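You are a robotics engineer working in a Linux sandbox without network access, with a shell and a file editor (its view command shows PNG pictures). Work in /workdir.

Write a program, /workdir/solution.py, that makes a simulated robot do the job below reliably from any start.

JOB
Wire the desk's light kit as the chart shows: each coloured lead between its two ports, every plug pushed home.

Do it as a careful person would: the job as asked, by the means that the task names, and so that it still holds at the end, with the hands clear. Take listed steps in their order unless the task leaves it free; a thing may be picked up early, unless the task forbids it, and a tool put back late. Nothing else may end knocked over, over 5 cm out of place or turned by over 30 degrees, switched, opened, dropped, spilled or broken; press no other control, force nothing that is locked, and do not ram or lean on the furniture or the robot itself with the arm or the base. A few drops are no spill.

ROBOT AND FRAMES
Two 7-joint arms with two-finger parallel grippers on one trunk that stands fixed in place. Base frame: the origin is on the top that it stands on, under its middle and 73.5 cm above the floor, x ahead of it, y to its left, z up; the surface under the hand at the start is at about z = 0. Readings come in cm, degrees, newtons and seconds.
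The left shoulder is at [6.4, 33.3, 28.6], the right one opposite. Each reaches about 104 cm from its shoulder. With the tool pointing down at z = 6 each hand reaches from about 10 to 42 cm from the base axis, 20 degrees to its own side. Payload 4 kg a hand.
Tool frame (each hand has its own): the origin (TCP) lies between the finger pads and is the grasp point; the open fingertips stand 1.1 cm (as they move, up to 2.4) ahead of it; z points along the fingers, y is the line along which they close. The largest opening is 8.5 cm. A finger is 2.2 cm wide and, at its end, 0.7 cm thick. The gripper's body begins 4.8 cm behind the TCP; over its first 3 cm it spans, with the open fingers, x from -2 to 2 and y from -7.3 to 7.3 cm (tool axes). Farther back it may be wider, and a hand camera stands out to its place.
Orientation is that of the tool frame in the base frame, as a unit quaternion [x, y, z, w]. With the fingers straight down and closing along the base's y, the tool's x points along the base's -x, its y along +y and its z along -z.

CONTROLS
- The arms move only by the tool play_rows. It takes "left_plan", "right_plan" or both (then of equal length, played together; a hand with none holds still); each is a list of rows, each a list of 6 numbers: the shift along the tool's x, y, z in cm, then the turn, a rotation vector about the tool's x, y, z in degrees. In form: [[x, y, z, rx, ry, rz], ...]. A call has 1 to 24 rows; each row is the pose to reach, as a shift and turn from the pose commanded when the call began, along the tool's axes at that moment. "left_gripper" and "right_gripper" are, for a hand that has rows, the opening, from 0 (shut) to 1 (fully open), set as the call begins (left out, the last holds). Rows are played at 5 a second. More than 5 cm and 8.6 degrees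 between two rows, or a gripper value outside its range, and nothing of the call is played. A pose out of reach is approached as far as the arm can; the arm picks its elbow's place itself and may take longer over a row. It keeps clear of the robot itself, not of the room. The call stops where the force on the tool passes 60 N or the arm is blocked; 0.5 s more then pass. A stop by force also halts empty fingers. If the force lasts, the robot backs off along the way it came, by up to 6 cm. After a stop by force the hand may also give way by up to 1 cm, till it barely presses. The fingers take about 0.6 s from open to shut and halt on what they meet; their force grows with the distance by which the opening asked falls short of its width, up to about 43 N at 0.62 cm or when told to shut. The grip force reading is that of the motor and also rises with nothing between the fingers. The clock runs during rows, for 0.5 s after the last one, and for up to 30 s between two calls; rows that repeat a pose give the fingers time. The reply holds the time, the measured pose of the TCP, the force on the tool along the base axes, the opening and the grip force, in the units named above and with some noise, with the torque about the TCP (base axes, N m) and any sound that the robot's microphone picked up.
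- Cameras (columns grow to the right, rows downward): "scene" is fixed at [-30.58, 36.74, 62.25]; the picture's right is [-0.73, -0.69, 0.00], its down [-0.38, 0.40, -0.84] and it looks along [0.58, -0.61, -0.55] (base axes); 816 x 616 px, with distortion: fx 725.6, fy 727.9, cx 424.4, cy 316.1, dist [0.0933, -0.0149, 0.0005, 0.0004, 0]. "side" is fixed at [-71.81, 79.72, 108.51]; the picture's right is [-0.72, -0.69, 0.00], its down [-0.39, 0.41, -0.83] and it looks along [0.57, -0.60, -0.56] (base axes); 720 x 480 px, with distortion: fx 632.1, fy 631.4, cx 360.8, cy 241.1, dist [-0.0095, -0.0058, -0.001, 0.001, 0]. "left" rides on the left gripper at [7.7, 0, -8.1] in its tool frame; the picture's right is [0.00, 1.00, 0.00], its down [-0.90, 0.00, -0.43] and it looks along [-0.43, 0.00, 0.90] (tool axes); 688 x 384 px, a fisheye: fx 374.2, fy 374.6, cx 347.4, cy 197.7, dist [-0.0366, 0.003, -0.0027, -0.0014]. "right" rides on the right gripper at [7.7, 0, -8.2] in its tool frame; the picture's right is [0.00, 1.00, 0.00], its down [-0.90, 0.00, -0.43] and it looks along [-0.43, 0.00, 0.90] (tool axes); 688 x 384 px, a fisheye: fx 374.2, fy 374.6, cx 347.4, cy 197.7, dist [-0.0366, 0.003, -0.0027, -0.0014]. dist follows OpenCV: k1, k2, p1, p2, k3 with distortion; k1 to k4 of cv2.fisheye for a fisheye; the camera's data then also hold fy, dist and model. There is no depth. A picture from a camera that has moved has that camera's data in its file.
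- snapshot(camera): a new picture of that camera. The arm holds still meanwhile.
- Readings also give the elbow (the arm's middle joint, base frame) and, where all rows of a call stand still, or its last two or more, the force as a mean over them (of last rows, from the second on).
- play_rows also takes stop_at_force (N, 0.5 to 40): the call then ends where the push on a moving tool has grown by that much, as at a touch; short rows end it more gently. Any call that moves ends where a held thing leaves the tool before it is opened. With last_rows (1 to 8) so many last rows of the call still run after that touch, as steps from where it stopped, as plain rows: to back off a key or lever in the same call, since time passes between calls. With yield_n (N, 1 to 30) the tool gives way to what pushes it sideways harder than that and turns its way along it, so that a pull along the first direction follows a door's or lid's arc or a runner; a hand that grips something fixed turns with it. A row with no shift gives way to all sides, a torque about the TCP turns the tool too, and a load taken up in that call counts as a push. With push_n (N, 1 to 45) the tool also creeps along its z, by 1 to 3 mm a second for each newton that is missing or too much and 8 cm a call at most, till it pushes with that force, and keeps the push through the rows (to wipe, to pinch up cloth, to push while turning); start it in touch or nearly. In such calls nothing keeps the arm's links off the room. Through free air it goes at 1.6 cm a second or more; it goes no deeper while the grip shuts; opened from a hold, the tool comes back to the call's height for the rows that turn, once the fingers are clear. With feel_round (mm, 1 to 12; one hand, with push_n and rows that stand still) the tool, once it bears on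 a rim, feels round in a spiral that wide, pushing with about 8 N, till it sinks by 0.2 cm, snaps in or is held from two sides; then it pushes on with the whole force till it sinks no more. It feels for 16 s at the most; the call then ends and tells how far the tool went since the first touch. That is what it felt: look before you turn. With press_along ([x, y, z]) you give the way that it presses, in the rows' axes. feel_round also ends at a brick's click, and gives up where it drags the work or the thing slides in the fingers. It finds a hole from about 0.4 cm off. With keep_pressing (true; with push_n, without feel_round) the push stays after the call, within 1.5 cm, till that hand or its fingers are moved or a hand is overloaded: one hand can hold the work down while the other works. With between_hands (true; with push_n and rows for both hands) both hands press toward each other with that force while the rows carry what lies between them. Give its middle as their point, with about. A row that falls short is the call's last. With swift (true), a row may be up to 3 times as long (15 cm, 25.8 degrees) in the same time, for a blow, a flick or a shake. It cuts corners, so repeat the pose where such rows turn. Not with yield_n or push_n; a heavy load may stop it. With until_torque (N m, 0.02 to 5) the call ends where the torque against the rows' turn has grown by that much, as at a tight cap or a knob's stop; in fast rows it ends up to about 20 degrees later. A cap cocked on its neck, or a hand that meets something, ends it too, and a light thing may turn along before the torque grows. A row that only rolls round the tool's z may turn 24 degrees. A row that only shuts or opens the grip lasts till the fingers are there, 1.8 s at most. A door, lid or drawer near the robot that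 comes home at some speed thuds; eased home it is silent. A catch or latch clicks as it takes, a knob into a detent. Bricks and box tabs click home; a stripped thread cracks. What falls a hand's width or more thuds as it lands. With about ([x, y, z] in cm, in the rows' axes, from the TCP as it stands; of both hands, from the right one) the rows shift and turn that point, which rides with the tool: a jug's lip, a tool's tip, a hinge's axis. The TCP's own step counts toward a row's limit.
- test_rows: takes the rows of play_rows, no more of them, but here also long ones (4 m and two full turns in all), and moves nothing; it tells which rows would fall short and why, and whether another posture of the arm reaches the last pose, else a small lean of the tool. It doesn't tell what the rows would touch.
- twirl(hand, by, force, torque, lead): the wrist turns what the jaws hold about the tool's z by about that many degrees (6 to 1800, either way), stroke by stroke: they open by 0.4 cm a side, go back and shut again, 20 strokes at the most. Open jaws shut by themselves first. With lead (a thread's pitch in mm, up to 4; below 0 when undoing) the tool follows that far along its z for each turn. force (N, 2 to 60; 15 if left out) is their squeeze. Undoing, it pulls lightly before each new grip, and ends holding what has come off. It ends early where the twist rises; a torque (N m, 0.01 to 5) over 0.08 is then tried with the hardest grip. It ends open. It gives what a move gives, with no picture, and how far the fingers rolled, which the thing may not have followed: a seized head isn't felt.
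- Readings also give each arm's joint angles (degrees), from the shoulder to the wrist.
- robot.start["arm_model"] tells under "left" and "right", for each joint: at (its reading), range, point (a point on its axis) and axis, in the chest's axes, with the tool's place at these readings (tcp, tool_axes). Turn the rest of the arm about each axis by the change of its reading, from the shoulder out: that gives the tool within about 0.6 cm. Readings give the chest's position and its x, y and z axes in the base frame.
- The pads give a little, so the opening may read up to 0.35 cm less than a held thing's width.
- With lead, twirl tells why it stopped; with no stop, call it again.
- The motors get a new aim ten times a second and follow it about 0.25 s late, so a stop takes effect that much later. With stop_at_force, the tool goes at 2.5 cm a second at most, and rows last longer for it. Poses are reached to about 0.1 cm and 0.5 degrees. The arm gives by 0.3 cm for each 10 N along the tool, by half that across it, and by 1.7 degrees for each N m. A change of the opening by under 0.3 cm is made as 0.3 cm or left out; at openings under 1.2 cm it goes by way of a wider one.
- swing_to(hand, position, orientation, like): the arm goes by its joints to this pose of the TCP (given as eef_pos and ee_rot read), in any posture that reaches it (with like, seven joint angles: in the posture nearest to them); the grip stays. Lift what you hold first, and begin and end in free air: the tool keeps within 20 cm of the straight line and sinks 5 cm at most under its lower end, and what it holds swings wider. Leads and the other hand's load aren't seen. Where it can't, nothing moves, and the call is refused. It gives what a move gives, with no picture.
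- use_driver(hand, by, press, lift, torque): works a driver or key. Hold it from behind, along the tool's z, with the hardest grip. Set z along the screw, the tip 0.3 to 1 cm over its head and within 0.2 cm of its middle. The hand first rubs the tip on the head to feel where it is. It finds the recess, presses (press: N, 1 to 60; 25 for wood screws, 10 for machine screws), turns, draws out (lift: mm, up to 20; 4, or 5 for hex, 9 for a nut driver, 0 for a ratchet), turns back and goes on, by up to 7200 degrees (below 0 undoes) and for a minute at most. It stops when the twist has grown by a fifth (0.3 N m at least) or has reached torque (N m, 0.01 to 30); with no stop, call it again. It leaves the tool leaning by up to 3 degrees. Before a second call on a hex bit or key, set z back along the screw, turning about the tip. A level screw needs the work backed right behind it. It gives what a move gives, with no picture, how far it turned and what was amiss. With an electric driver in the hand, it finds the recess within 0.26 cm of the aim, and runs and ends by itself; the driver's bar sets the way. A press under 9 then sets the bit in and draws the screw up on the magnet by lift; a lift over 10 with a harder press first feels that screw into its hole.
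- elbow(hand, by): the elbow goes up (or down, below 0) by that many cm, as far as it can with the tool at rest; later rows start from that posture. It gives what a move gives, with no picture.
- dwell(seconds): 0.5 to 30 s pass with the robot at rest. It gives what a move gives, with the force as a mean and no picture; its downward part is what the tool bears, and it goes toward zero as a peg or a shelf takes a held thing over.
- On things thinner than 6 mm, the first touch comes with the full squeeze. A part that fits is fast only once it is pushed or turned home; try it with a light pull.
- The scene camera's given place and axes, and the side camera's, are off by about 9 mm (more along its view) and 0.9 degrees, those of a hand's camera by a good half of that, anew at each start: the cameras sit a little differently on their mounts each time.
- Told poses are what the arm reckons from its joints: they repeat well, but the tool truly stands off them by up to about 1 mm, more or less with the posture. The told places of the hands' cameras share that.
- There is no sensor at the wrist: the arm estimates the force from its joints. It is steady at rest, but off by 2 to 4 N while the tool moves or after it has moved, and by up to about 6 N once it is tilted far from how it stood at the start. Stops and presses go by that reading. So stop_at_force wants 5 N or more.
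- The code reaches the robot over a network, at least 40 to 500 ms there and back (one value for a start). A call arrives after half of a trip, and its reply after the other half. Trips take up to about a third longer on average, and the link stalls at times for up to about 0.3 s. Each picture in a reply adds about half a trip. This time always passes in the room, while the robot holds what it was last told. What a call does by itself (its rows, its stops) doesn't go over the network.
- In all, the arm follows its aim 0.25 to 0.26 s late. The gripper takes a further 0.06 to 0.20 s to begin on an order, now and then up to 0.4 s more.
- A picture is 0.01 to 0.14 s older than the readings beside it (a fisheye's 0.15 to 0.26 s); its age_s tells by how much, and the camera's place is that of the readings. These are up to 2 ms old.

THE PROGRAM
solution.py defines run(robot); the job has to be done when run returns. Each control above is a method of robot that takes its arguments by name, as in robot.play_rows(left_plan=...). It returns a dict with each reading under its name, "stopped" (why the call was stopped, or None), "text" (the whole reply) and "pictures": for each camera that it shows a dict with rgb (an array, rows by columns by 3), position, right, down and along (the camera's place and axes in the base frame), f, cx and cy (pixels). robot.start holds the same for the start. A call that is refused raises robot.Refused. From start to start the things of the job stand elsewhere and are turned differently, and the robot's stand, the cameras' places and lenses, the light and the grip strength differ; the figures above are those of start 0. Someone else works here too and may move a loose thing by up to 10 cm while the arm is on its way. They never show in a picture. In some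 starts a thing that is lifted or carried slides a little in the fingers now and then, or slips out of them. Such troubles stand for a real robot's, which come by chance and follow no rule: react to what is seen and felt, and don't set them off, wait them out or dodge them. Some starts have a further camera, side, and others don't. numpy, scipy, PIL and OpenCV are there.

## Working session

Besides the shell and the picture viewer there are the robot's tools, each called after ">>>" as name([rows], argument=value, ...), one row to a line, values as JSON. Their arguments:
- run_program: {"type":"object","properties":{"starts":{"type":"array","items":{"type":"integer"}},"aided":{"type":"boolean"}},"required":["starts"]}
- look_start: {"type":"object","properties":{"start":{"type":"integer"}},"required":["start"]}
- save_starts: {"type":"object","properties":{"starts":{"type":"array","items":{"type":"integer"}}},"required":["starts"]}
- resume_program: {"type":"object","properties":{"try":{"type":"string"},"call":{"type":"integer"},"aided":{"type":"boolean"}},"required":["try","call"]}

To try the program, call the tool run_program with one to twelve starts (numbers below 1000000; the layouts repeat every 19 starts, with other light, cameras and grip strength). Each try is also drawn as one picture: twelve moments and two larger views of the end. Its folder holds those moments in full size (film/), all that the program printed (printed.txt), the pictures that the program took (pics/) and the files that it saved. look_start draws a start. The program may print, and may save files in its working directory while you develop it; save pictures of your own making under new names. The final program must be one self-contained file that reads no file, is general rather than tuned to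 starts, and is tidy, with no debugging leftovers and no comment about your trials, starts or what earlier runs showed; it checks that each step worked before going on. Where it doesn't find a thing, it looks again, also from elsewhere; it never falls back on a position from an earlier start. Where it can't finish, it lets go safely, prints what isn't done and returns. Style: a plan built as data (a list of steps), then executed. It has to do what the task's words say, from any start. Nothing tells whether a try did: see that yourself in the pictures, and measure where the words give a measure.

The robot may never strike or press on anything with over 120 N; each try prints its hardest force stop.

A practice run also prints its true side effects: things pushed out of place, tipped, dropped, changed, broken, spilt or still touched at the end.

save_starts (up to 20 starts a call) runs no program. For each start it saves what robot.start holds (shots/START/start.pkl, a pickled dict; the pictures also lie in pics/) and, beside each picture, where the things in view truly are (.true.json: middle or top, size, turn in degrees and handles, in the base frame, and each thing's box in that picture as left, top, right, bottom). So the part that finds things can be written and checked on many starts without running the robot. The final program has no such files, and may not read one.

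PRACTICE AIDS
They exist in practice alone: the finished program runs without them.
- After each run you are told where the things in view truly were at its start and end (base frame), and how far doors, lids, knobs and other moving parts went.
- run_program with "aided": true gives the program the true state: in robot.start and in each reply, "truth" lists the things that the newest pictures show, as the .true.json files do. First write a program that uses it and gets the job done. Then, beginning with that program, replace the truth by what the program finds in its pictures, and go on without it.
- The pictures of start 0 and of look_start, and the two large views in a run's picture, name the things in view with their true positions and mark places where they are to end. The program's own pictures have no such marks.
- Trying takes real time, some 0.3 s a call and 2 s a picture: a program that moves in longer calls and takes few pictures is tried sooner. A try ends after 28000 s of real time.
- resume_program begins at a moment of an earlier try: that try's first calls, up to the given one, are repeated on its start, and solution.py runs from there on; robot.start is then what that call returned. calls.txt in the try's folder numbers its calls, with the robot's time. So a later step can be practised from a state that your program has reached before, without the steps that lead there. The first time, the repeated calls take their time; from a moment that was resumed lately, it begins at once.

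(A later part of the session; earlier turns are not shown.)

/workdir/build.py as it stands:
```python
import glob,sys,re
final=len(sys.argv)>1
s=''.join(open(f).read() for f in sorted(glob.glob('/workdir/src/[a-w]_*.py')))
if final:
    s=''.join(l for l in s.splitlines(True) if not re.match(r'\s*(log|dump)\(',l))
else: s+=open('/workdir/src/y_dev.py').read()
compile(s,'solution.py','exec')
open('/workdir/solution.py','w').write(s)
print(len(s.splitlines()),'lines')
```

```bash
cd /workdir && cat src/h_job.py src/y_dev.py sm.py lg.sh
```

```text
# ---------------------------------------------------------------- the steps

# Views of the ports: the camera's yaw and lean, how far it is before them, and the end of the row that it favours.
PORT_VIEWS = [(90, 0, 10, 0), (50, 8, 13, 0), (0, 12, 15, 1), (0, 12, 15, -1), (-50, 8, 13, 0), (-90, 0, 10, 0)]
MOST_CARRIES = 45


class Setback(Exception):
    """A step did not come off."""


def require(condition, trouble):
    if not condition:
        raise Setback(trouble)


def camera_at(p, R):
    """The tool pose that puts the hand's camera at p."""
    return p - R @ CAMERA_PLACE, R


class Job:
    """The steps of the job, and what is known between them. A step may return further steps to be done next."""

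    def __init__(self, robot):
        self.left, self.right = self.hands = [Hand(robot, side) for side in ("left", "right")]
        for hand, other in (self.hands, self.hands[::-1]):
            hand.obstacles = np.vstack([MAST_BALLS, other.rest_balls])
        self.hand, self.port_views, self.calibrated, self.barred = self.right, [], [], []
        self.views, self.leads, self.under, self.clicked, self.tries = [], {}, {}, set(), Counter()
        self.carry = self.held = None

    def missing(self):
        """The ports whose plugs were not seen to be home at the last look."""
        home = {plug.port for lead in self.leads.values() for plug in lead.plugs if plug.home}
        return [(colour, port) for colour, ports in WIRING.items() for port in ports if port not in home]

    def park(self):
        require(self.hand.travel(*self.hand.rest, self.hand.rest_joints), "the arm did not get to its resting place")

    def use(self, hand):
        """Hands the desk over to this arm."""
        if hand is not self.hand:
            self.park()
            self.hand = hand

    def seek_board(self):
        """Looks for the row of ports, from one place after another."""
        for x, y in [(17, -16), (14, 2), (20, -30), (11, -14), (24, -12)]:
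            if self.hand.travel(*camera_at([x, y, 20], tool_down(0, 12))) and (board := find_board(self.hand.look())):
                self.left.board = self.right.board = board
                return
        raise Setback("the kit's board was not found")

    def view_ports(self):
        """Takes pictures of the empty ports from several sides, where this arm gets a good view with ease."""
        hand, board = self.hand, self.hand.board
        hand.grip(2)
        for yaw, lean, back, end in PORT_VIEWS:
            R, places = tool_down(yaw * hand.outward, lean), board.world([(-back, y, 20) for y in range(-27, 40, 3)])
            rays = np.array([board.port(name) for name in PORTS]) - places[:, None]
            across, down, ahead = np.moveaxis(rays @ R @ CAMERA_AXES, 2, 0)
            shown = ((abs(across) < 1.1 * ahead) & (abs(down) < 0.48 * ahead) & (np.linalg.norm(rays, axis=2) < 32)).sum(1)
            poses = [camera_at(place, R) for place in places]
            postures, strains = hand.chain.postures([[pose] for pose in poses], hand.obstacles, hand.joints)
            k = np.argmax(shown - 0.08 * strains + 0.15 * end * hand.outward * places[:, 1])
            if strains[k] < 100 and shown[k] and hand.travel(*poses[k], postures[k]):
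                self.port_views.append((hand.look(), self.hands.index(hand)))
        hand.grip(8.5)

    def calibrate(self):
        """Works out where the ports are, and how each hand's camera sits on its mount."""
        require(self.port_views, "the ports were not seen")
        for hand, fit in zip(self.hands, adjust(*zip(*self.port_views), self.hand.board)):
            if fit:
                hand.mount, hand.board = fit
                self.calibrated.append(hand)
        require(self.calibrated, "the pictures of the ports do not agree")

    def plugged(self, views, colour):
        """The plugs of this colour that are seen in their ports."""
        board, found = self.hand.board, []
        for port in WIRING[colour]:
            home = seated_plug(board, colour, port)
            plug = fit_plug(views, board, home, [0.5, 0.05, 0, 0, 0, 1])
            short = (home.centre - plug.centre) @ board.axes[:, 0]
            log('   port', port, round(plug.quality, 2), round(short, 2), port in self.clicked)
            if plug.quality > (0.45 if port in self.clicked else 0.75) and short < 1:
                found.append(replace(plug, home=short < (0.25 if port in self.clicked else 0.1)))
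            else:
                self.clicked.discard(port)
        return found

    def survey(self):
        """Looks down on the desk till all the leads are made out, or there is no further place to look from."""
        if self.hand not in self.calibrated:
            self.use(self.calibrated[0])
        hand, board = self.hand, self.hand.board
        views = self.views = []
        for stations in ([(-1, 15, 36), (-1, -13, 36)], [(-6, 28, 32), (-6, 1, 32), (-6, -26, 32)]):
            places = board.world(stations)
            places[:, 1] = np.clip(places[:, 1], hand.base[1] - 58, hand.base[1] + 58)
            for place in places[::1 if hand.aim[0][1] > places[:, 1].mean() else -1]:
                if hand.travel(*camera_at(place, tool_down(180, -5))):
                    views.append(hand.look())
            require(views, "the arm did not get over the desk")
            self.leads = {colour: find_lead(views, board, colour, self.plugged(views, colour)) for colour in WIRING}
            if all(lead.plugs and all(x.home or x.quality > 0.7 for x in lead.plugs) for lead in self.leads.values()):
                break
        found = {colour: lead for colour, lead in self.leads.items() if lead.plugs}
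        self.under = {colour: {other for other in found if other != colour and lies_under(views, lead, found[other])}
                      for colour, lead in found.items()}
        log('  under', self.under)

    def decide(self):
        """Lists the steps of the next carry; none once the job is done."""
        if not self.missing() or sum(self.tries.values()) >= MOST_CARRIES:
            return []
        planner = Planner(self.calibrated, self.hand, self.leads, self.under, self.tries, self.barred)
        ways = planner.choose()
        if not ways:
            self.tries["look"] += 1
            other = self.calibrated[self.calibrated.index(self.hand) - 1]
            return [(self.use, other), (self.survey,), (self.decide,)] if self.tries["look"] < 4 else []
        first = ways[0]
        self.tries[planner.port_for(first.plug), "plug" if first.port else "shift"] += 1
        log('CARRY', first.plug.colour, first.port, first.hand.side, first.plug.centre, round(first.plug.yaw), 'grasp', first.grasp[0], first.grasp[1][:, 2], 'FWD' if first.grasp[1][:, 0] @ first.plug.axes[:, 0] < 0 else 'REV', 'goal', first.goal[0], first.cord_point, round(first.cost, 1), round(first.opening, 1), first.roll, first.posture.round())
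        middle = [(self.bring,), (self.push_home,)] if first.port else [(self.bring,), (self.set_down,)]
        return [(self.use, first.hand), (self.approach, [way for way in ways if way.hand is first.hand][:4]),
                (self.take_aim,), (self.pinch,), *middle, (self.let_go,), (self.survey,), (self.decide,)]

    def approach(self, ways):
        """Goes over the plug, for the first of these ways that the arm can follow to its end."""
        for self.carry in ways:
            hover, *rest = self.carry.path(self.hand.board)
            self.hand.grip(self.carry.opening)
            if self.hand.travel(*hover, self.carry.posture) and self.hand.can_follow(*rest):
                return
            self.barred.append(self.carry)
        raise Setback("the arm can't follow the way")

    def take_aim(self):
        """Checks from close by that the lead still lies there, and corrects the grasp."""
        hand, carry = self.hand, self.carry
        view, old = hand.look(), carry.plug
        if carry.cord_point is None:
            plug = fit_plug([view], hand.board, old, [0.4, 0.4, 0, 0, 0, 8])
            log('    aim', plug.centre - old.centre, round(plug.yaw - old.yaw, 1), round(plug.quality, 2))
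            require(plug.quality > 0.65 and np.linalg.norm(plug.centre - old.centre) < 0.9, "the plug is not where it was")
            plug = plug if plug.port else tilted([*self.views, view], hand.board, plug)
            carry.plug, carry.grasp = plug, carried(carry.grasp, (old.centre, old.axes), (plug.centre, plug.axes))
        else:
            p, R = carry.grasp
            offset = cord_offset(view, hand.board, old.colour, carry.cord_point, R[:, 1])
            log('    aim cord', offset)
            require(offset is not None, "the cord is not where it was")
            carry.grasp = p + offset * R[:, 1], R

    def pinch(self):
        hand, carry = self.hand, self.carry
        p, R = carry.grasp
        hand.move((p - 6 * R[:, 2], R))
        arrived = hand.move((p, R), step=0.4, stop_at_force=7)
        require(np.linalg.norm(hand.pose[0] - p) < (0.4 if arrived else 0.25), "the fingers came down on something")
        hand.grip(0)
        self.held = Plug(carry.plug.colour, (carry.plug.centre - hand.pose[0]) @ R * [1, 0, 1], R.T @ carry.plug.axes)
        require(self.has_hold(), "the fingers did not close on what they were meant to")

    def has_hold(self):
        if self.carry.cord_point is not None:
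            return 0.12 < self.hand.width < 0.8
        return abs(self.hand.width - 2 * half_body(self.held.colour)[1]) < 0.22

    def bring(self):
        """Lifts what is held and takes it over its goal, giving up if the cord is caught on something."""
        arrived = self.hand.move(*self.carry.path(self.hand.board)[2:-2], step=0.5, stop_at_force=12)
        require(self.has_hold(), "it slipped out of the fingers")
        self.barred += [] if arrived else [self.carry]
        require(arrived, "the lead is caught, or the arm can't go on")

    def set_down(self):
        self.hand.move(self.carry.goal, step=0.4, stop_at_force=7)
        self.held = None

    def line_up(self, pitch):
        """Looks how the plug sits in the fingers. Gives the tool pose at which it is home, with its nose raised by pitch."""
        hand, (p, R) = self.hand, self.hand.pose
        if np.linalg.norm(hand.aim[0] - p) > 0.12:
            hand.aim = hand.pose
        believed = replace(self.held, centre=p + R @ self.held.centre, axes=R @ self.held.axes)
        plug = fit_plug([hand.look()], hand.board, believed, [0.3, 0, 0.15, 0, 0, 0])
        log('    held', (plug.centre - believed.centre) @ believed.axes, Rot.from_matrix(believed.axes.T @ plug.axes).as_rotvec(degrees=True), round(plug.quality, 2), 'believed', believed.centre)
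        require(plug.quality > 0.4, "the plug is not seen in the fingers")
        home = seated_plug(hand.board, plug.colour, self.carry.port)
        return carried((p, R), (plug.centre, plug.axes), (home.centre, home.axes @ turn(0, pitch, self.carry.roll)))

    def push_home(self):
        """Sets the plug to the port, feels for the hole if it bears on the rim, and pushes till it clicks."""
        hand, inward = self.hand, self.hand.board.axes[:, 0]
        lookout = hand.aim
        for pitch in (0, 7, -7):
            goal, R = self.line_up(pitch)

            def short():
                return (goal - hand.pose[0]) @ inward

            hand.clicked = False
            require(hand.move((goal - 1.6 * inward, R), step=0.5, stop_at_force=12), "the way to the port is barred")
            hand.move((goal + 1.2 * inward, R), step=0.25, stop_at_force=12)
            log('    touch', round(short(), 2), hand.pose[0] - goal)
            if 0.75 < short() < 1.5 and not hand.clicked and self.has_hold():
                hand.play([hand.aim] * 5, push_n=25, feel_round=4, press_along=(inward @ R).tolist())
                log('    felt', round(short(), 2), hand.pose[0] - goal)
            # The arm gives, so the push grows with the distance by which it is sent past the port.
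            seat = hand.pose[0] + short() * inward
            for past in (1.3, 1.9, 2.5):
                if short() < 0.85 and not hand.clicked and self.has_hold() and -hand.force @ inward < 34:
                    hand.move((seat + past * inward, R), step=0.15, stop_at_force=36)
                    log('    pushed', round(short(), 2), hand.pose[0] - goal, hand.clicked)
            hand.move((seat - short() * inward, R), settle=0)
            require(self.has_hold(), "it slipped out of the fingers")
            if hand.clicked:
                self.clicked.add(self.carry.port)
            if hand.clicked or short() < 0.1:
                self.held = None
                return
            require(hand.move((seat - (short() + 2.5) * inward, R), lookout, step=0.4, stop_at_force=30), "the plug is stuck")
        raise Setback("the plug did not go in")

    def put_back(self):
        """After a setback, lays what the fingers still hold where it came from."""
        hand = self.hand
        if self.held is not None and hand.width > 0.12:
            (p, R), (back, facing) = hand.aim, self.carry.grasp
            if self.carry.plug.port:
                back = back - hand.board.axes[:, 0] * 5 - UP * (PORT_HEIGHT - half_body(self.held.colour)[2])
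            if np.linalg.norm(p - back) > 0.5:
                high = max(p[2], back[2] + 2)
                p = p - hand.board.axes[:, 0] * np.clip(hand.board.local(p)[0] + 4, 0, 2) * bool(self.carry.port)
                hand.move((p, R), (np.r_[back[:2], high], facing), (back, facing), step=0.5, stop_at_force=12)
        self.held = None

    def let_go(self):
        """Opens the fingers no more than is needed and takes them up out of the leads."""
        hand = self.hand
        if hand.width < 1.9:
            hand.grip(max(hand.width + 1.0, self.carry.opening if self.carry else 0))
        p, R = hand.aim
        if p[2] < 10:
            hand.move((p - 5 * R[:, 2], R), step=1.5, settle=0)
        for height, grip in ((12, None), (16, 8.5)):
            clear = hand.raised(hand.aim[0], height) if grip else np.r_[hand.aim[0][:2], max(hand.aim[0][2], height)]
            arrived = hand.move((clear, hand.aim[1]), grip=grip, settle=0)
        if not arrived:
            hand.swing(hand.raised(hand.aim[0], 22), hand.aim[1], hand.joints)


def run(robot):
    job = Job(robot)
    opening = [(job.use, job.left), (job.seek_board,), (job.view_ports,), (job.use, job.right), (job.view_ports,),
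               (job.calibrate,), (job.use, job.left), (job.survey,), (job.decide,)]
    recovery = [(job.put_back,), (job.let_go,), (job.survey,), (job.decide,)]
    plan, setbacks = list(opening), 0
    while plan:
        step, *arguments = plan.pop(0)
        log(' step', step.__name__, job.hand.side, round(job.hand.reply['clock']))
        try:
            plan = (step(*arguments) or []) + plan
        except (Setback, robot.Refused) as setback:
            print(f"{step.__name__}: {setback}")
            log('SETBACK', step.__name__, setback)
            setbacks += 1
            plan = list(recovery if setbacks < 30 else recovery[:2] if setbacks == 30 else [])
            if not job.calibrated:
                plan = list(opening) if setbacks < 3 else []
    job.hand.travel(*job.hand.rest, job.hand.rest_joints)
    for colour, port in job.missing():
        print(f"Not done: the {colour} plug is not home in {port}.")
    if not job.missing():
        print("All four leads are wired as the chart shows, with every plug home.")


import pickle, time, os, traceback
LOG = open("log.txt", "w")
SHOTS = []
np.set_printoptions(suppress=True, precision=2, linewidth=220)
def log(*a): print(*a, file=LOG, flush=True)
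def dump(hand, reply):
    import inspect
    tag = inspect.stack()[2].function
    pic = dict(reply["pictures"][hand.side]); pic["rgb"] = cv2.imencode(".png", pic["rgb"])[1]
    T = reply.get("truth"); T = T["things"] if isinstance(T, dict) else T
    s = dict(tag=tag, side=hand.side, pic=pic, pose=hand.pose, width=hand.width, truth=T, q=hand.joints, mount=hand.mount,
             board=hand.board and (hand.board.x, hand.board.y, hand.board.yaw))
    with open("shots.stream", "ab") as f: pickle.dump(s, f)
    SHOTS.append(0)
    log("    SHOT", len(SHOTS) - 1, tag, [(t["name"][:3], t["centre"], round((t["yaw"] + 270) % 360 - 180), t["tilt"]) for t in T or [] if "plug" in t["name"]] if tag not in ("view_ports", "seek_board") else "")
_run = run
def run(robot):
    try: _run(robot)
    except BaseException:
        log(traceback.format_exc()); raise
import sys,re,glob
for d in sorted(glob.glob(f'/workdir/runs/{sys.argv[1]}*')):
    L=open(d+'/log.txt').read().splitlines();print('==',d.split('/')[-1]);cur=''
    for l in L:
        t=l.strip()
        if t.startswith('adjust'): print('  ',re.sub(r'np.int64|array|[() ]+',' ',t[t.index('] 0.')+1:]).replace('  ',' '))
        elif t.startswith('CARRY'):
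            if cur: print(cur)
            m=re.match(r'CARRY (\w+) (.*?) (left|right) (\[.*?\]) (\S+) grasp (\[.*?\]) (\[.*?\]) (\w+) goal (\[.*?\]) (None|\[.*?\]) (\S+) (\S+) (\S+)',t).groups()
            f=lambda s:','.join('%.0f'%float(x) for x in s.strip('[]').split()[:2])
            z=abs(float(m[6].strip('[]').split()[2]))
            cur=f" {m[0][:3]} {m[1] if m[1]!='None' else 'SHIFT'+('' if m[9]=='None' else ' cord '+f(m[9]))+'>'+f(m[8])} {m[2][0]} {f(m[3])},{m[4]} {m[7][0]}{'' if z>.999 else '~'} o{m[11]}"+(f' r{m[12]}' if float(m[12]) else '')
        elif t.startswith('aim ['):
            v=[float(x) for x in re.findall(r'-?\d+\.?\d*',t)]
            if max(abs(v[0]),abs(v[1]))>.3 or v[4]<.88 or abs(v[3])>3: cur+=f' |aim {v[0]},{v[1]},{v[3]} q{v[4]}'
        elif t.startswith('aim cord'): cur+=' |c'+t[8:14]
        elif t.startswith('held'):
            v=[float(x) for x in re.findall(r'-?\d+\.?\d*',t)]
            if abs(v[0])>.2 or abs(v[2])>.12 or abs(v[4])>2.5 or v[6]<.85: cur+=f' |held x{v[0]} z{v[2]} p{v[4]} q{v[6]}'
        elif t.startswith(('touch','felt','pushed')):
            v=[float(x) for x in re.findall(r'-?\d+\.?\d*',t)];cur+=f' |{t[0]}{v[0]}'+(f'({v[2]},{v[3]})' if t[0]!='t' and max(abs(v[2]),abs(v[3]))>.14 else '')+(' NOCLICK' if 'False' in t else '')
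        elif t.startswith(('SETBACK','Traceback')): cur+=' !!'+t[8:]
    print(cur)
#!/bin/bash
# lg.sh run  : short log
grep -v "cand\|   port\|rank\|swing\|  play\| step \|SHOT" runs/$1/log.txt | cut -c1-${2:-200}
```

```bash
cd /workdir && python - <<'E'
s=open('sm.py').read()
s=s.replace("        elif t.startswith('aim cord')","        elif t.startswith('tilt'):\n            v=[float(x) for x in re.findall(r'-?\\d+\\.?\\d*',t)]\n            if abs(v[0])>=4: cur+=f' |tilt {v[0]} q{v[-1]}'\n        elif t.startswith('test'): cur+=' |REFUSED'\n        elif t.startswith('aim cord')")
open('sm.py','w').write(s)
E
python build.py; cat t22.py | head -50
```

```text
1385 lines
from dev import *
import re
class Rb: start=pickle.load(open('shots/0/start.pkl','rb'))
J=Job(Rb);H={h.side:h for h in J.hands}
for f in sorted(glob.glob(f'runs/{sys.argv[1]}*/log.txt')):
    L=open(f).read().splitlines()
    for i,l in enumerate(L):
        if 'would fall short' in l and 'swing' in L[i-1]+L[i-2] and 'joint 6, 7' not in l:
            sw=L[i-1] if 'swing' in L[i-1] else L[i-2]
            side=sw.split()[1];q=np.array(re.findall(r'\[(.*?)\]',sw)[3].split(),float);h=H[side]
            b=h.chain.balls(q[None]);mine=np.vstack([x[0] for x in b[:3]])
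            p,R,_,_=h.chain.forward(q[None])
            def g(a,b):
                G=np.linalg.norm(a[:,None,:3]-b[None,:,:3],axis=2)-a[:,None,3]-b[None,:,3];i,j=np.unravel_index(G.argmin(),G.shape);return '%5.1f %2d %2d'%(G.min(),i,j)
            print(f[5:17],side[0],p[0],R[0][:,2],q,'other',g(mine,h.obstacles[len(MAST_BALLS):]),'mast',g(mine,MAST_BALLS),re.search(r'\((row \d+: .*?; short by [\d.]+)',l).group(1).replace('the arm would meet ',''))
```

>>> run_program(starts=[114,115,116,117,118,119,120,121,122,125,129,132])

```text
start 114: the program ran to its end; ended at 618 s after 307 calls; force stops 0; side effects: none; picture: runs/014_start114/film.png
truly, at the start (base frame, cm): black lead middle [15.4, -0.6, 0.3]; black plug middle [17.2, 11.8, 0.6], turned -13.0 degrees; black plug middle [19.2, -12.5, 0.6], turned -158.0 degrees; red lead middle [21.1, 1.2, 0.3]; red plug middle [23.9, 13.4, 0.7], turned -17.0 degrees; red plug middle [23.9, -11.0, 0.7], turned -163.0 degrees; yellow lead middle [18.2, -31.8, 0.3]; yellow plug middle [20.0, -19.5, 0.7], turned -12.0 degrees; yellow plug middle [22.0, -43.8, 0.7], turned -158.0 degrees; blue lead middle [26.5, -16.4, 0.3]; blue plug middle [29.9, -4.3, 0.7], turned -20.0 degrees; blue plug middle [28.7, -28.7, 0.7], turned -166.0 degrees; amber bulb middle [41.5, -56.3, 4.7], turned -90.0 degrees; white bulb middle [33.5, -56.3, 4.7], turned -90.0 degrees; end cap middle [42.5, -62.8, 1.4], turned -90.0 degrees; amber bulb middle [25.5, -56.3, 4.7], turned -90.0 degrees
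truly, at the end (base frame, cm): black lead middle [23.9, 6.6, 2.8]; black plug middle [31.0, 11.0, 3.7], turned -90.0 degrees; black plug middle [31.0, 2.2, 3.7], turned -90.0 degrees; red lead middle [23.9, -7.6, 2.9]; red plug middle [31.0, -3.8, 3.7], turned -90.0 degrees; red plug middle [31.0, -11.5, 3.7], turned -90.0 degrees; yellow lead middle [24.1, -21.5, 2.9]; yellow plug middle [31.0, -16.0, 3.7], turned -90.0 degrees; yellow plug middle [31.0, -27.0, 3.7], turned -90.0 degrees; blue lead middle [24.3, -26.9, 3.1]; blue plug middle [31.0, -20.5, 3.7], turned -90.0 degrees; blue plug middle [31.0, -33.1, 3.7], turned -90.0 degrees; amber bulb middle [25.5, -56.3, 4.7], turned -90.0 degrees; white bulb middle [33.5, -56.3, 4.7], turned -90.0 degrees; white bulb middle [17.5, -56.3, 4.7], turned -90.0 degrees; amber bulb middle [41.5, -56.3, 4.7], turned -90.0 degrees
All four leads are wired as the chart shows, with every plug home.

start 115: the program ran to its end; ended at 720 s after 310 calls; force stops 0; side effects: none; picture: runs/014_start115/film.png
truly, at the start (base frame, cm): black lead middle [13.1, -7.1, 0.3]; black plug middle [14.0, 5.4, 0.6], turned -9.0 degrees; black plug middle [17.6, -18.7, 0.6], turned -154.0 degrees; red lead middle [15.7, 3.5, 0.3]; red plug middle [19.4, 15.6, 0.7], turned -22.0 degrees; red plug middle [17.2, -8.6, 0.7], turned -168.0 degrees; yellow lead middle [27.4, -17.6, 0.3]; yellow plug middle [30.0, -5.3, 0.7], turned -16.0 degrees; yellow plug middle [30.3, -29.7, 0.7], turned -162.0 degrees; blue lead middle [25.9, -26.1, 0.4]; blue plug middle [28.1, -13.8, 0.7], turned -13.0 degrees; blue plug middle [29.0, -38.2, 0.7], turned -161.0 degrees; amber bulb middle [41.5, -51.3, 4.7],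 turned -90.0 degrees; white bulb middle [33.5, -51.3, 4.7], turned -90.0 degrees; amber bulb middle [25.5, -51.3, 4.7], turned -90.0 degrees; end cap middle [42.5, -57.8, 1.4], turned -90.0 degrees
truly, at the end (base frame, cm): black lead middle [24.7, 9.7, 3.7]; black plug middle [31.0, 16.0, 3.7], turned -90.0 degrees; black plug middle [31.0, 7.2, 3.7], turned -90.0 degrees; red lead middle [25.0, 0.0, 3.8]; red plug middle [31.0, 1.2, 3.7], turned -91.0 degrees; red plug middle [30.9, -6.4, 3.7], turned -93.0 degrees; yellow lead middle [24.1, -16.6, 2.9]; yellow plug middle [31.0, -11.0, 3.7], turned -90.0 degrees; yellow plug middle [31.0, -22.0, 3.7], turned -90.0 degrees; blue lead middle [24.4, -21.7, 2.7]; blue plug middle [31.0, -15.5, 3.7], turned -90.0 degrees; blue plug middle [31.0, -28.1, 3.7], turned -90.0 degrees; amber bulb middle [25.5, -51.3, 4.7], turned -90.0 degrees; white bulb middle [33.5, -51.3, 4.7], turned -90.0 degrees; white bulb middle [17.5, -51.3, 4.7], turned -90.0 degrees; amber bulb middle [41.5, -51.3, 4.7], turned -90.0 degrees
All four leads are wired as the chart shows, with every plug home.

start 116: the program ran to its end; ended at 537 s after 234 calls; force stops 0; side effects: none; picture: runs/014_start116/film.png
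truly, at the start (base frame, cm): black lead middle [27.3, 5.8, 0.3]; black plug middle [29.4, 18.1, 0.6], turned -14.0 degrees; black plug middle [30.6, -6.2, 0.6], turned -160.0 degrees; red lead middle [11.0, -6.7, 0.4]; red plug middle [11.2, 5.8, 0.7], turned -5.0 degrees; red plug middle [16.3, -18.0, 0.7], turned -150.0 degrees; yellow lead middle [13.4, -20.1, 0.3]; yellow plug middle [18.4, -8.7, 0.7], turned -28.0 degrees; yellow plug middle [13.7, -32.6, 0.7], turned -174.0 degrees; blue lead middle [22.2, -24.7, 0.3]; blue plug middle [24.1, -12.3, 0.7], turned -13.0 degrees; blue plug middle [25.8, -36.6, 0.7], turned -159.0 degrees; amber bulb middle [41.5, -51.3, 4.7], turned -90.0 degrees; white bulb middle [33.5, -51.3, 4.7], turned -90.0 degrees; amber bulb middle [25.5, -51.3, 4.7], turned -90.0 degrees; end cap middle [42.5, -57.8, 1.4], turned -90.0 degrees
truly, at the end (base frame, cm): black lead middle [23.9, 11.6, 2.8]; black plug middle [31.0, 16.0, 3.7], turned -90.0 degrees; black plug middle [31.0, 7.2, 3.7], turned -90.0 degrees; red lead middle [23.9, -2.7, 3.1]; red plug middle [31.0, 1.2, 3.7], turned -90.0 degrees; red plug middle [31.0, -6.5, 3.8], turned -90.0 degrees; yellow lead middle [24.1, -16.3, 2.9]; yellow plug middle [31.0, -11.0, 3.7], turned -90.0 degrees; yellow plug middle [31.0, -22.0, 3.7], turned -90.0 degrees; blue lead middle [24.4, -21.8, 2.7]; blue plug middle [31.0, -15.5, 3.7], turned -90.0 degrees; blue plug middle [31.0, -28.1, 3.7], turned -90.0 degrees; amber bulb middle [25.5, -51.3, 4.7], turned -90.0 degrees; white bulb middle [33.5, -51.3, 4.7], turned -90.0 degrees; white bulb middle [17.5, -51.3, 4.7], turned -90.0 degrees; amber bulb middle [41.5, -51.3, 4.7], turned -90.0 degrees
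All four leads are wired as the chart shows, with every plug home.

start 117: the program ran to its end; ended at 588 s after 272 calls; force stops 0; side effects: none; picture: runs/014_start117/film.png
truly, at the start (base frame, cm): black lead middle [13.3, -5.2, 0.3]; black plug middle [14.6, 7.2, 0.6], turned -10.0 degrees; black plug middle [17.5, -16.9, 0.6], turned -156.0 degrees; red lead middle [18.7, 8.3, 0.3]; red plug middle [20.1, 20.7, 0.7], turned -11.0 degrees; red plug middle [22.6, -3.5, 0.7], turned -157.0 degrees; yellow lead middle [11.8, -18.1, 0.4]; yellow plug middle [15.9, -6.3, 0.7], turned -24.0 degrees; yellow plug middle [13.3, -30.5, 0.7], turned -169.0 degrees; blue lead middle [26.1, -25.0, 0.3]; blue plug middle [30.1, -13.2, 0.7], turned -23.0 degrees; blue plug middle [27.6, -37.4, 0.7], turned -169.0 degrees; amber bulb middle [41.5, -51.3, 4.7], turned -90.0 degrees; white bulb middle [33.5, -51.3, 4.7], turned -90.0 degrees; amber bulb middle [25.5, -51.3, 4.7], turned -90.0 degrees; end cap middle [42.5, -57.8, 1.4], turned -90.0 degrees
truly, at the end (base frame, cm): black lead middle [24.0, 11.5, 2.3]; black plug middle [31.0, 16.0, 3.6], turned -90.0 degrees; black plug middle [31.0, 7.2, 3.7], turned -90.0 degrees; red lead middle [23.9, -2.6, 3.0]; red plug middle [31.0, 1.2, 3.7], turned -90.0 degrees; red plug middle [31.0, -6.5, 3.7], turned -90.0 degrees; yellow lead middle [24.1, -15.7, 2.8]; yellow plug middle [31.0, -11.0, 3.7], turned -90.0 degrees; yellow plug middle [31.0, -21.9, 3.7], turned -92.0 degrees; blue lead middle [24.3, -21.9, 3.1]; blue plug middle [31.0, -15.5, 3.7], turned -90.0 degrees; blue plug middle [31.0, -28.1, 3.7], turned -90.0 degrees; amber bulb middle [25.5, -51.3, 4.7], turned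 -90.0 degrees; white bulb middle [33.5, -51.3, 4.7], turned -90.0 degrees; white bulb middle [17.5, -51.3, 4.7], turned -90.0 degrees; amber bulb middle [41.5, -51.3, 4.7], turned -90.0 degrees
All four leads are wired as the chart shows, with every plug home.

start 118: the program ran to its end; ended at 489 s after 234 calls; force stops 0; side effects: none; picture: runs/014_start118/film.png
truly, at the start (base frame, cm): black lead middle [15.2, -5.8, 0.3]; black plug middle [23.5, 3.5, 0.6], turned -46.0 degrees; black plug middle [11.7, -17.8, 0.6], turned 168.0 degrees; red lead middle [9.0, -6.1, 0.3]; red plug middle [16.2, 4.1, 0.7], turned -40.0 degrees; red plug middle [6.9, -18.4, 0.7], turned 175.0 degrees; yellow lead middle [16.4, -16.0, 0.3]; yellow plug middle [19.4, -3.9, 0.7], turned -19.0 degrees; yellow plug middle [18.8, -28.3, 0.7], turned -164.0 degrees; blue lead middle [20.8, -25.4, 0.3]; blue plug middle [26.4, -14.7, 0.7], turned -33.0 degrees; blue plug middle [19.6, -38.1, 0.7], turned -179.0 degrees; amber bulb middle [41.5, -51.3, 4.7], turned -90.0 degrees; white bulb middle [33.5, -51.3, 4.7], turned -90.0 degrees; amber bulb middle [25.5, -51.3, 4.7], turned -90.0 degrees; bulb holder middle [29.5, -51.3, 1.3], turned -90.0 degrees
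truly, at the end (base frame, cm): black lead middle [23.9, 11.5, 2.8]; black plug middle [31.0, 16.0, 3.7], turned -90.0 degrees; black plug middle [31.0, 7.2, 3.6], turned -90.0 degrees; red lead middle [23.9, -2.6, 2.9]; red plug middle [31.0, 1.2, 3.7], turned -90.0 degrees; red plug middle [31.0, -6.5, 3.6], turned -90.0 degrees; yellow lead middle [24.1, -16.5, 3.1]; yellow plug middle [31.0, -11.0, 3.7], turned -90.0 degrees; yellow plug middle [31.0, -22.0, 3.7], turned -90.0 degrees; blue lead middle [24.5, -21.1, 2.9]; blue plug middle [31.0, -15.5, 3.7], turned -90.0 degrees; blue plug middle [31.0, -28.1, 3.7], turned -90.0 degrees; amber bulb middle [25.5, -51.3, 4.7], turned -90.0 degrees; white bulb middle [33.5, -51.3, 4.7], turned -90.0 degrees; white bulb middle [17.5, -51.3, 4.7], turned -90.0 degrees; amber bulb middle [41.5, -51.3, 4.7], turned -90.0 degrees
All four leads are wired as the chart shows, with every plug home.

start 119: the program ran to its end; ended at 1036 s after 524 calls; force stops 0; side effects: none; picture: runs/014_start119/film.png
truly, at the start (base frame, cm): black lead middle [27.0, 7.1, 0.3]; black plug middle [30.0, 19.1, 0.6], turned -19.0 degrees; black plug middle [29.4, -5.2, 0.6], turned -164.0 degrees; red lead middle [12.8, -0.8, 0.3]; red plug middle [20.2, 9.3, 0.7], turned -41.0 degrees; red plug middle [10.4, -13.0, 0.7], turned 174.0 degrees; yellow lead middle [21.3, -19.4, 0.5]; yellow plug middle [19.2, -7.2, 0.7], turned 4.0 degrees; yellow plug middle [29.1, -29.1, 0.7], turned -135.0 degrees; blue lead middle [19.6, -22.7, 0.3]; blue plug middle [26.9, -12.5, 0.7], turned -38.0 degrees; blue plug middle [17.2, -35.0, 0.7], turned 175.0 degrees; amber bulb middle [41.5, -51.3, 4.7], turned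 -90.0 degrees; white bulb middle [33.5, -51.3, 4.7], turned -90.0 degrees; end cap middle [42.5, -57.8, 1.4], turned -90.0 degrees; amber bulb middle [25.5, -51.3, 4.7], turned -90.0 degrees
truly, at the end (base frame, cm): black lead middle [23.8, 11.7, 3.1]; black plug middle [31.0, 16.0, 3.7], turned -90.0 degrees; black plug middle [30.9, 7.2, 3.7], turned -90.0 degrees; red lead middle [23.9, -2.7, 2.9]; red plug middle [31.0, 1.2, 3.7], turned -90.0 degrees; red plug middle [31.0, -6.5, 3.7], turned -90.0 degrees; yellow lead middle [24.1, -16.9, 3.1]; yellow plug middle [31.0, -11.0, 3.7], turned -90.0 degrees; yellow plug middle [31.0, -22.0, 3.7], turned -90.0 degrees; blue lead middle [24.5, -20.6, 2.9]; blue plug middle [31.0, -15.4, 3.7], turned -91.0 degrees; blue plug middle [31.0, -27.9, 3.7], turned -94.0 degrees; amber bulb middle [25.5, -51.3, 4.7], turned -90.0 degrees; white bulb middle [33.5, -51.3, 4.7], turned -90.0 degrees; white bulb middle [17.5, -51.3, 4.7], turned -90.0 degrees; amber bulb middle [41.5, -51.3, 4.7], turned -90.0 degrees
All four leads are wired as the chart shows, with every plug home.

start 120: the program ran to its end; ended at 717 s after 293 calls; force stops 0; side effects: none; picture: runs/014_start120/film.png
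truly, at the start (base frame, cm): black lead middle [27.8, 6.2, 0.3]; black plug middle [30.5, 18.4, 0.6], turned -17.0 degrees; black plug middle [30.6, -5.9, 0.6], turned -163.0 degrees; red lead middle [18.4, 9.3, 0.3]; red plug middle [21.3, 21.4, 0.7], turned -18.0 degrees; red plug middle [20.9, -3.0, 0.7], turned -164.0 degrees; yellow lead middle [15.3, -25.3, 0.3]; yellow plug middle [14.4, -12.9, 0.7], turned 0.0 degrees; yellow plug middle [21.5, -36.2, 0.7], turned -146.0 degrees; blue lead middle [25.9, -25.3, 0.3]; blue plug middle [29.5, -13.3, 0.7], turned -22.0 degrees; blue plug middle [27.7, -37.6, 0.7], turned -167.0 degrees; amber bulb middle [41.5, -51.3, 4.7], turned -90.0 degrees; white bulb middle [33.5, -51.3, 4.7], turned -90.0 degrees; end cap middle [42.5, -57.8, 1.4], turned -90.0 degrees; amber bulb middle [25.5, -51.3, 4.7], turned -90.0 degrees
truly, at the end (base frame, cm): black lead middle [24.5, 10.0, 2.7]; black plug middle [31.0, 16.0, 3.7], turned -90.0 degrees; black plug middle [31.0, 7.2, 3.7], turned -90.0 degrees; red lead middle [25.3, 0.2, 3.2]; red plug middle [31.0, 1.3, 3.7], turned -92.0 degrees; red plug middle [31.0, -6.5, 3.7], turned -90.0 degrees; yellow lead middle [24.1, -16.5, 3.1]; yellow plug middle [31.0, -11.0, 3.7], turned -90.0 degrees; yellow plug middle [31.0, -22.0, 3.7], turned -90.0 degrees; blue lead middle [24.4, -21.9, 2.9]; blue plug middle [31.0, -15.5, 3.7], turned -90.0 degrees; blue plug middle [31.0, -28.1, 3.7], turned -90.0 degrees; amber bulb middle [25.5, -51.3, 4.7], turned -90.0 degrees; white bulb middle [33.5, -51.3, 4.7], turned -90.0 degrees; white bulb middle [17.5, -51.3, 4.7], turned -90.0 degrees; amber bulb middle [41.5, -51.3, 4.7], turned -90.0 degrees
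All four leads are wired as the chart shows, with every plug home.

start 121: the program ran to its end; ended at 566 s after 259 calls; force stops 0; side effects: none; picture: runs/014_start121/film.png
truly, at the start (base frame, cm): black lead middle [26.3, 7.2, 0.3]; black plug middle [29.4, 19.3, 0.6], turned -19.0 degrees; black plug middle [28.8, -5.1, 0.6], turned -164.0 degrees; red lead middle [12.0, 0.1, 0.3]; red plug middle [19.6, 10.0, 0.7], turned -42.0 degrees; red plug middle [9.4, -12.2, 0.7], turned 172.0 degrees; yellow lead middle [14.4, -17.2, 0.3]; yellow plug middle [17.9, -5.2, 0.7], turned -21.0 degrees; yellow plug middle [16.3, -29.5, 0.7], turned -167.0 degrees; blue lead middle [25.2, -25.0, 0.3]; blue plug middle [25.5, -12.6, 0.7], turned -6.0 degrees; blue plug middle [30.3, -36.5, 0.7], turned -152.0 degrees; amber bulb middle [41.5, -51.3, 4.7], turned -90.0 degrees; white bulb middle [33.5, -51.3, 4.7], turned -90.0 degrees; amber bulb middle [25.5, -51.3, 4.7], turned -90.0 degrees; end cap middle [42.5, -57.8, 1.4], turned -90.0 degrees
truly, at the end (base frame, cm): black lead middle [23.9, 11.6, 2.5]; black plug middle [31.0, 16.0, 3.5], turned -90.0 degrees; black plug middle [31.0, 7.2, 3.7], turned -90.0 degrees; red lead middle [23.9, -2.6, 3.0]; red plug middle [31.0, 1.2, 3.7], turned -90.0 degrees; red plug middle [31.0, -6.5, 3.7], turned -90.0 degrees; yellow lead middle [24.1, -16.5, 3.1]; yellow plug middle [31.0, -11.0, 3.7], turned -90.0 degrees; yellow plug middle [31.0, -22.0, 3.7], turned -90.0 degrees; blue lead middle [24.4, -21.8, 2.9]; blue plug middle [31.0, -15.5, 3.7], turned -90.0 degrees; blue plug middle [31.0, -28.1, 3.7], turned -90.0 degrees; amber bulb middle [25.5, -51.3, 4.7], turned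 -90.0 degrees; white bulb middle [33.5, -51.3, 4.7], turned -90.0 degrees; white bulb middle [17.5, -51.3, 4.7], turned -90.0 degrees; amber bulb middle [41.5, -51.3, 4.7], turned -90.0 degrees
All four leads are wired as the chart shows, with every plug home.

start 122: the program ran to its end; ended at 626 s after 276 calls; force stops 0; side effects: none; picture: runs/014_start122/film.png
truly, at the start (base frame, cm): black lead middle [27.5, -8.2, 0.3]; black plug middle [30.1, 3.9, 0.6], turned -17.0 degrees; black plug middle [30.4, -20.4, 0.6], turned -162.0 degrees; red lead middle [11.8, -13.7, 0.3]; red plug middle [16.7, -2.2, 0.7], turned -27.0 degrees; red plug middle [12.4, -26.2, 0.7], turned -173.0 degrees; yellow lead middle [14.5, -31.5, 0.3]; yellow plug middle [19.5, -20.1, 0.7], turned -28.0 degrees; yellow plug middle [15.0, -44.0, 0.7], turned -173.0 degrees; blue lead middle [24.8, -40.7, 0.3]; blue plug middle [26.5, -28.3, 0.7], turned -12.0 degrees; blue plug middle [28.7, -52.5, 0.7], turned -158.0 degrees; amber bulb middle [41.5, -66.3, 4.7], turned -90.0 degrees; white bulb middle [33.5, -66.3, 4.7], turned -90.0 degrees; end cap middle [42.5, -72.8, 1.4], turned -90.0 degrees; amber bulb middle [25.5, -66.3, 4.7], turned -90.0 degrees
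truly, at the end (base frame, cm): black lead middle [23.9, -3.4, 3.0]; black plug middle [31.0, 1.0, 3.7], turned -90.0 degrees; black plug middle [31.0, -7.8, 3.7], turned -90.0 degrees; red lead middle [23.9, -17.4, 2.7]; red plug middle [31.0, -13.8, 3.7], turned -90.0 degrees; red plug middle [31.0, -21.5, 3.7], turned -90.0 degrees; yellow lead middle [24.1, -31.5, 3.1]; yellow plug middle [31.0, -26.0, 3.7], turned -90.0 degrees; yellow plug middle [31.0, -37.0, 3.7], turned -90.0 degrees; blue lead middle [24.4, -36.8, 2.9]; blue plug middle [31.0, -30.5, 3.7], turned -90.0 degrees; blue plug middle [31.0, -43.1, 3.7], turned -90.0 degrees; amber bulb middle [25.5, -66.3, 4.7], turned -90.0 degrees; white bulb middle [33.5, -66.3, 4.7], turned -90.0 degrees; white bulb middle [17.5, -66.3, 4.7], turned -90.0 degrees; castor holder middle [29.8, 61.7, 1.7], turned -90.0 degrees
All four leads are wired as the chart shows, with every plug home.

start 125: the program ran to its end; ended at 529 s after 242 calls; force stops 0; side effects: none; picture: runs/014_start125/film.png
truly, at the start (base frame, cm): black lead middle [26.9, -3.0, 0.3]; black plug middle [30.6, 8.9, 0.6], turned -21.0 degrees; black plug middle [28.8, -15.3, 0.6], turned -167.0 degrees; red lead middle [17.5, -3.7, 0.3]; red plug middle [19.8, 8.6, 0.7], turned -15.0 degrees; red plug middle [20.7, -15.8, 0.7], turned -161.0 degrees; yellow lead middle [17.2, -35.7, 0.3]; yellow plug middle [21.8, -24.2, 0.7], turned -24.0 degrees; yellow plug middle [17.9, -48.1, 0.7], turned -171.0 degrees; blue lead middle [18.1, -29.3, 0.5]; blue plug middle [13.9, -17.5, 0.7], turned 14.0 degrees; blue plug middle [26.9, -38.3, 0.7], turned -133.0 degrees; amber bulb middle [41.5, -61.3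, 4.7], turned -90.0 degrees; white bulb middle [33.5, -61.3, 4.7], turned -90.0 degrees; amber bulb middle [25.5, -61.3, 4.7], turned -90.0 degrees; castor socket middle [33.0, 15.0, 2.0], turned -90.0 degrees
truly, at the end (base frame, cm): black lead middle [24.9, -0.5, 2.4]; black plug middle [31.0, 6.0, 3.7], turned -90.0 degrees; black plug middle [31.0, -2.9, 3.7], turned -88.0 degrees; red lead middle [24.9, -10.3, 2.8]; red plug middle [31.0, -8.8, 3.6], turned -91.0 degrees; red plug middle [31.0, -16.5, 3.7], turned -90.0 degrees; yellow lead middle [24.1, -26.5, 3.0]; yellow plug middle [31.0, -21.0, 3.7], turned -90.0 degrees; yellow plug middle [31.0, -32.0, 3.7], turned -90.0 degrees; blue lead middle [24.4, -31.9, 2.8]; blue plug middle [31.0, -25.5, 3.7], turned -90.0 degrees; blue plug middle [31.0, -38.1, 3.6], turned -90.0 degrees; amber bulb middle [25.5, -61.3, 4.7], turned -90.0 degrees; white bulb middle [33.5, -61.3, 4.7], turned -90.0 degrees; white bulb middle [17.5, -61.3, 4.7], turned -90.0 degrees; amber bulb middle [41.5, -61.3, 4.7], turned -90.0 degrees
All four leads are wired as the chart shows, with every plug home.

start 129: the program ran to its end; ended at 860 s after 378 calls; force stops 0; side effects: none; picture: runs/014_start129/film.png
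truly, at the start (base frame, cm): black lead middle [21.9, -3.8, 0.3]; black plug middle [25.0, 8.3, 0.6], turned -19.0 degrees; black plug middle [24.3, -16.0, 0.6], turned -164.0 degrees; red lead middle [8.2, -7.5, 0.3]; red plug middle [7.9, 5.0, 0.7], turned -3.0 degrees; red plug middle [13.9, -18.7, 0.7], turned -149.0 degrees; yellow lead middle [16.1, -35.8, 0.3]; yellow plug middle [18.9, -23.6, 0.7], turned -17.0 degrees; yellow plug middle [18.9, -48.0, 0.7], turned -163.0 degrees; blue lead middle [22.5, -36.9, 0.3]; blue plug middle [24.8, -24.6, 0.7], turned -15.0 degrees; blue plug middle [25.7, -49.0, 0.7], turned -161.0 degrees; amber bulb middle [36.5, -61.3, 4.7], turned -90.0 degrees; white bulb middle [28.5, -61.3, 4.7], turned -90.0 degrees; amber bulb middle [20.5, -61.3, 4.7], turned -90.0 degrees; end cap middle [37.5, -67.8, 1.4], turned -90.0 degrees
truly, at the end (base frame, cm): black lead middle [18.9, 1.6, 2.7]; black plug middle [26.0, 6.0, 3.6], turned -90.0 degrees; black plug middle [26.0, -2.8, 3.7], turned -90.0 degrees; red lead middle [18.9, -12.9, 2.9]; red plug middle [26.0, -8.8, 3.7], turned -90.0 degrees; red plug middle [26.0, -16.5, 3.7], turned -90.0 degrees; yellow lead middle [19.1, -26.5, 3.1]; yellow plug middle [26.0, -21.0, 3.8], turned -90.0 degrees; yellow plug middle [26.0, -32.0, 3.7], turned -90.0 degrees; blue lead middle [16.8, -31.1, 1.4]; blue plug middle [26.0, -25.5, 3.7], turned -90.0 degrees; blue plug middle [14.5, -42.9, 0.7], turned 176.0 degrees; white bulb middle [28.5, -61.3, 4.7], turned -90.0 degrees; amber bulb middle [20.5, -61.3, 4.7], turned -90.0 degrees; amber bulb middle [36.5, -61.3, 4.7], turned -90.0 degrees; white bulb middle [12.5, -61.3, 4.7], turned -90.0 degrees
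approach: the arm can't follow the way
Not done: the blue plug is not home in STRIP.

start 132: the program ran to its end; ended at 586 s after 255 calls; force stops 0; side effects: none; picture: runs/014_start132/film.png
truly, at the start (base frame, cm): black lead middle [26.5, -3.4, 0.3]; black plug middle [28.5, 8.9, 0.6], turned -14.0 degrees; black plug middle [30.1, -15.4, 0.6], turned -159.0 degrees; red lead middle [15.7, -3.6, 0.3]; red plug middle [21.4, 7.5, 0.7], turned -32.0 degrees; red plug middle [15.3, -16.1, 0.7], turned -177.0 degrees; yellow lead middle [17.3, -32.0, 0.3]; yellow plug middle [22.2, -20.5, 0.7], turned -28.0 degrees; yellow plug middle [17.8, -44.5, 0.7], turned -173.0 degrees; blue lead middle [24.6, -35.1, 0.3]; blue plug middle [28.5, -23.2, 0.7], turned -23.0 degrees; blue plug middle [26.1, -47.5, 0.7], turned -169.0 degrees; amber bulb middle [41.5, -61.3, 4.7], turned -90.0 degrees; white bulb middle [33.5, -61.3, 4.7], turned -90.0 degrees; amber bulb middle [25.5, -61.3, 4.7], turned -90.0 degrees; end cap middle [42.5, -67.8, 1.4], turned -90.0 degrees
truly, at the end (base frame, cm): black lead middle [25.1, -0.8, 2.8]; black plug middle [31.0, 6.0, 3.7], turned -90.0 degrees; black plug middle [31.0, -2.8, 3.7], turned -90.0 degrees; red lead middle [24.7, -10.4, 3.1]; red plug middle [31.0, -8.8, 3.7], turned -90.0 degrees; red plug middle [31.0, -16.5, 3.7], turned -91.0 degrees; yellow lead middle [24.1, -26.3, 3.1]; yellow plug middle [31.0, -21.0, 3.7], turned -91.0 degrees; yellow plug middle [31.0, -32.0, 3.7], turned -90.0 degrees; blue lead middle [24.4, -31.9, 2.9]; blue plug middle [31.0, -25.5, 3.7], turned -90.0 degrees; blue plug middle [31.0, -38.1, 3.7], turned -90.0 degrees; amber bulb middle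 [25.5, -61.3, 4.7], turned -90.0 degrees; white bulb middle [33.5, -61.3, 4.7], turned -90.0 degrees; white bulb middle [17.5, -61.3, 4.7], turned -90.0 degrees; amber bulb middle [41.5, -61.3, 4.7], turned -90.0 degrees
All four leads are wired as the chart shows, with every plug home.
```

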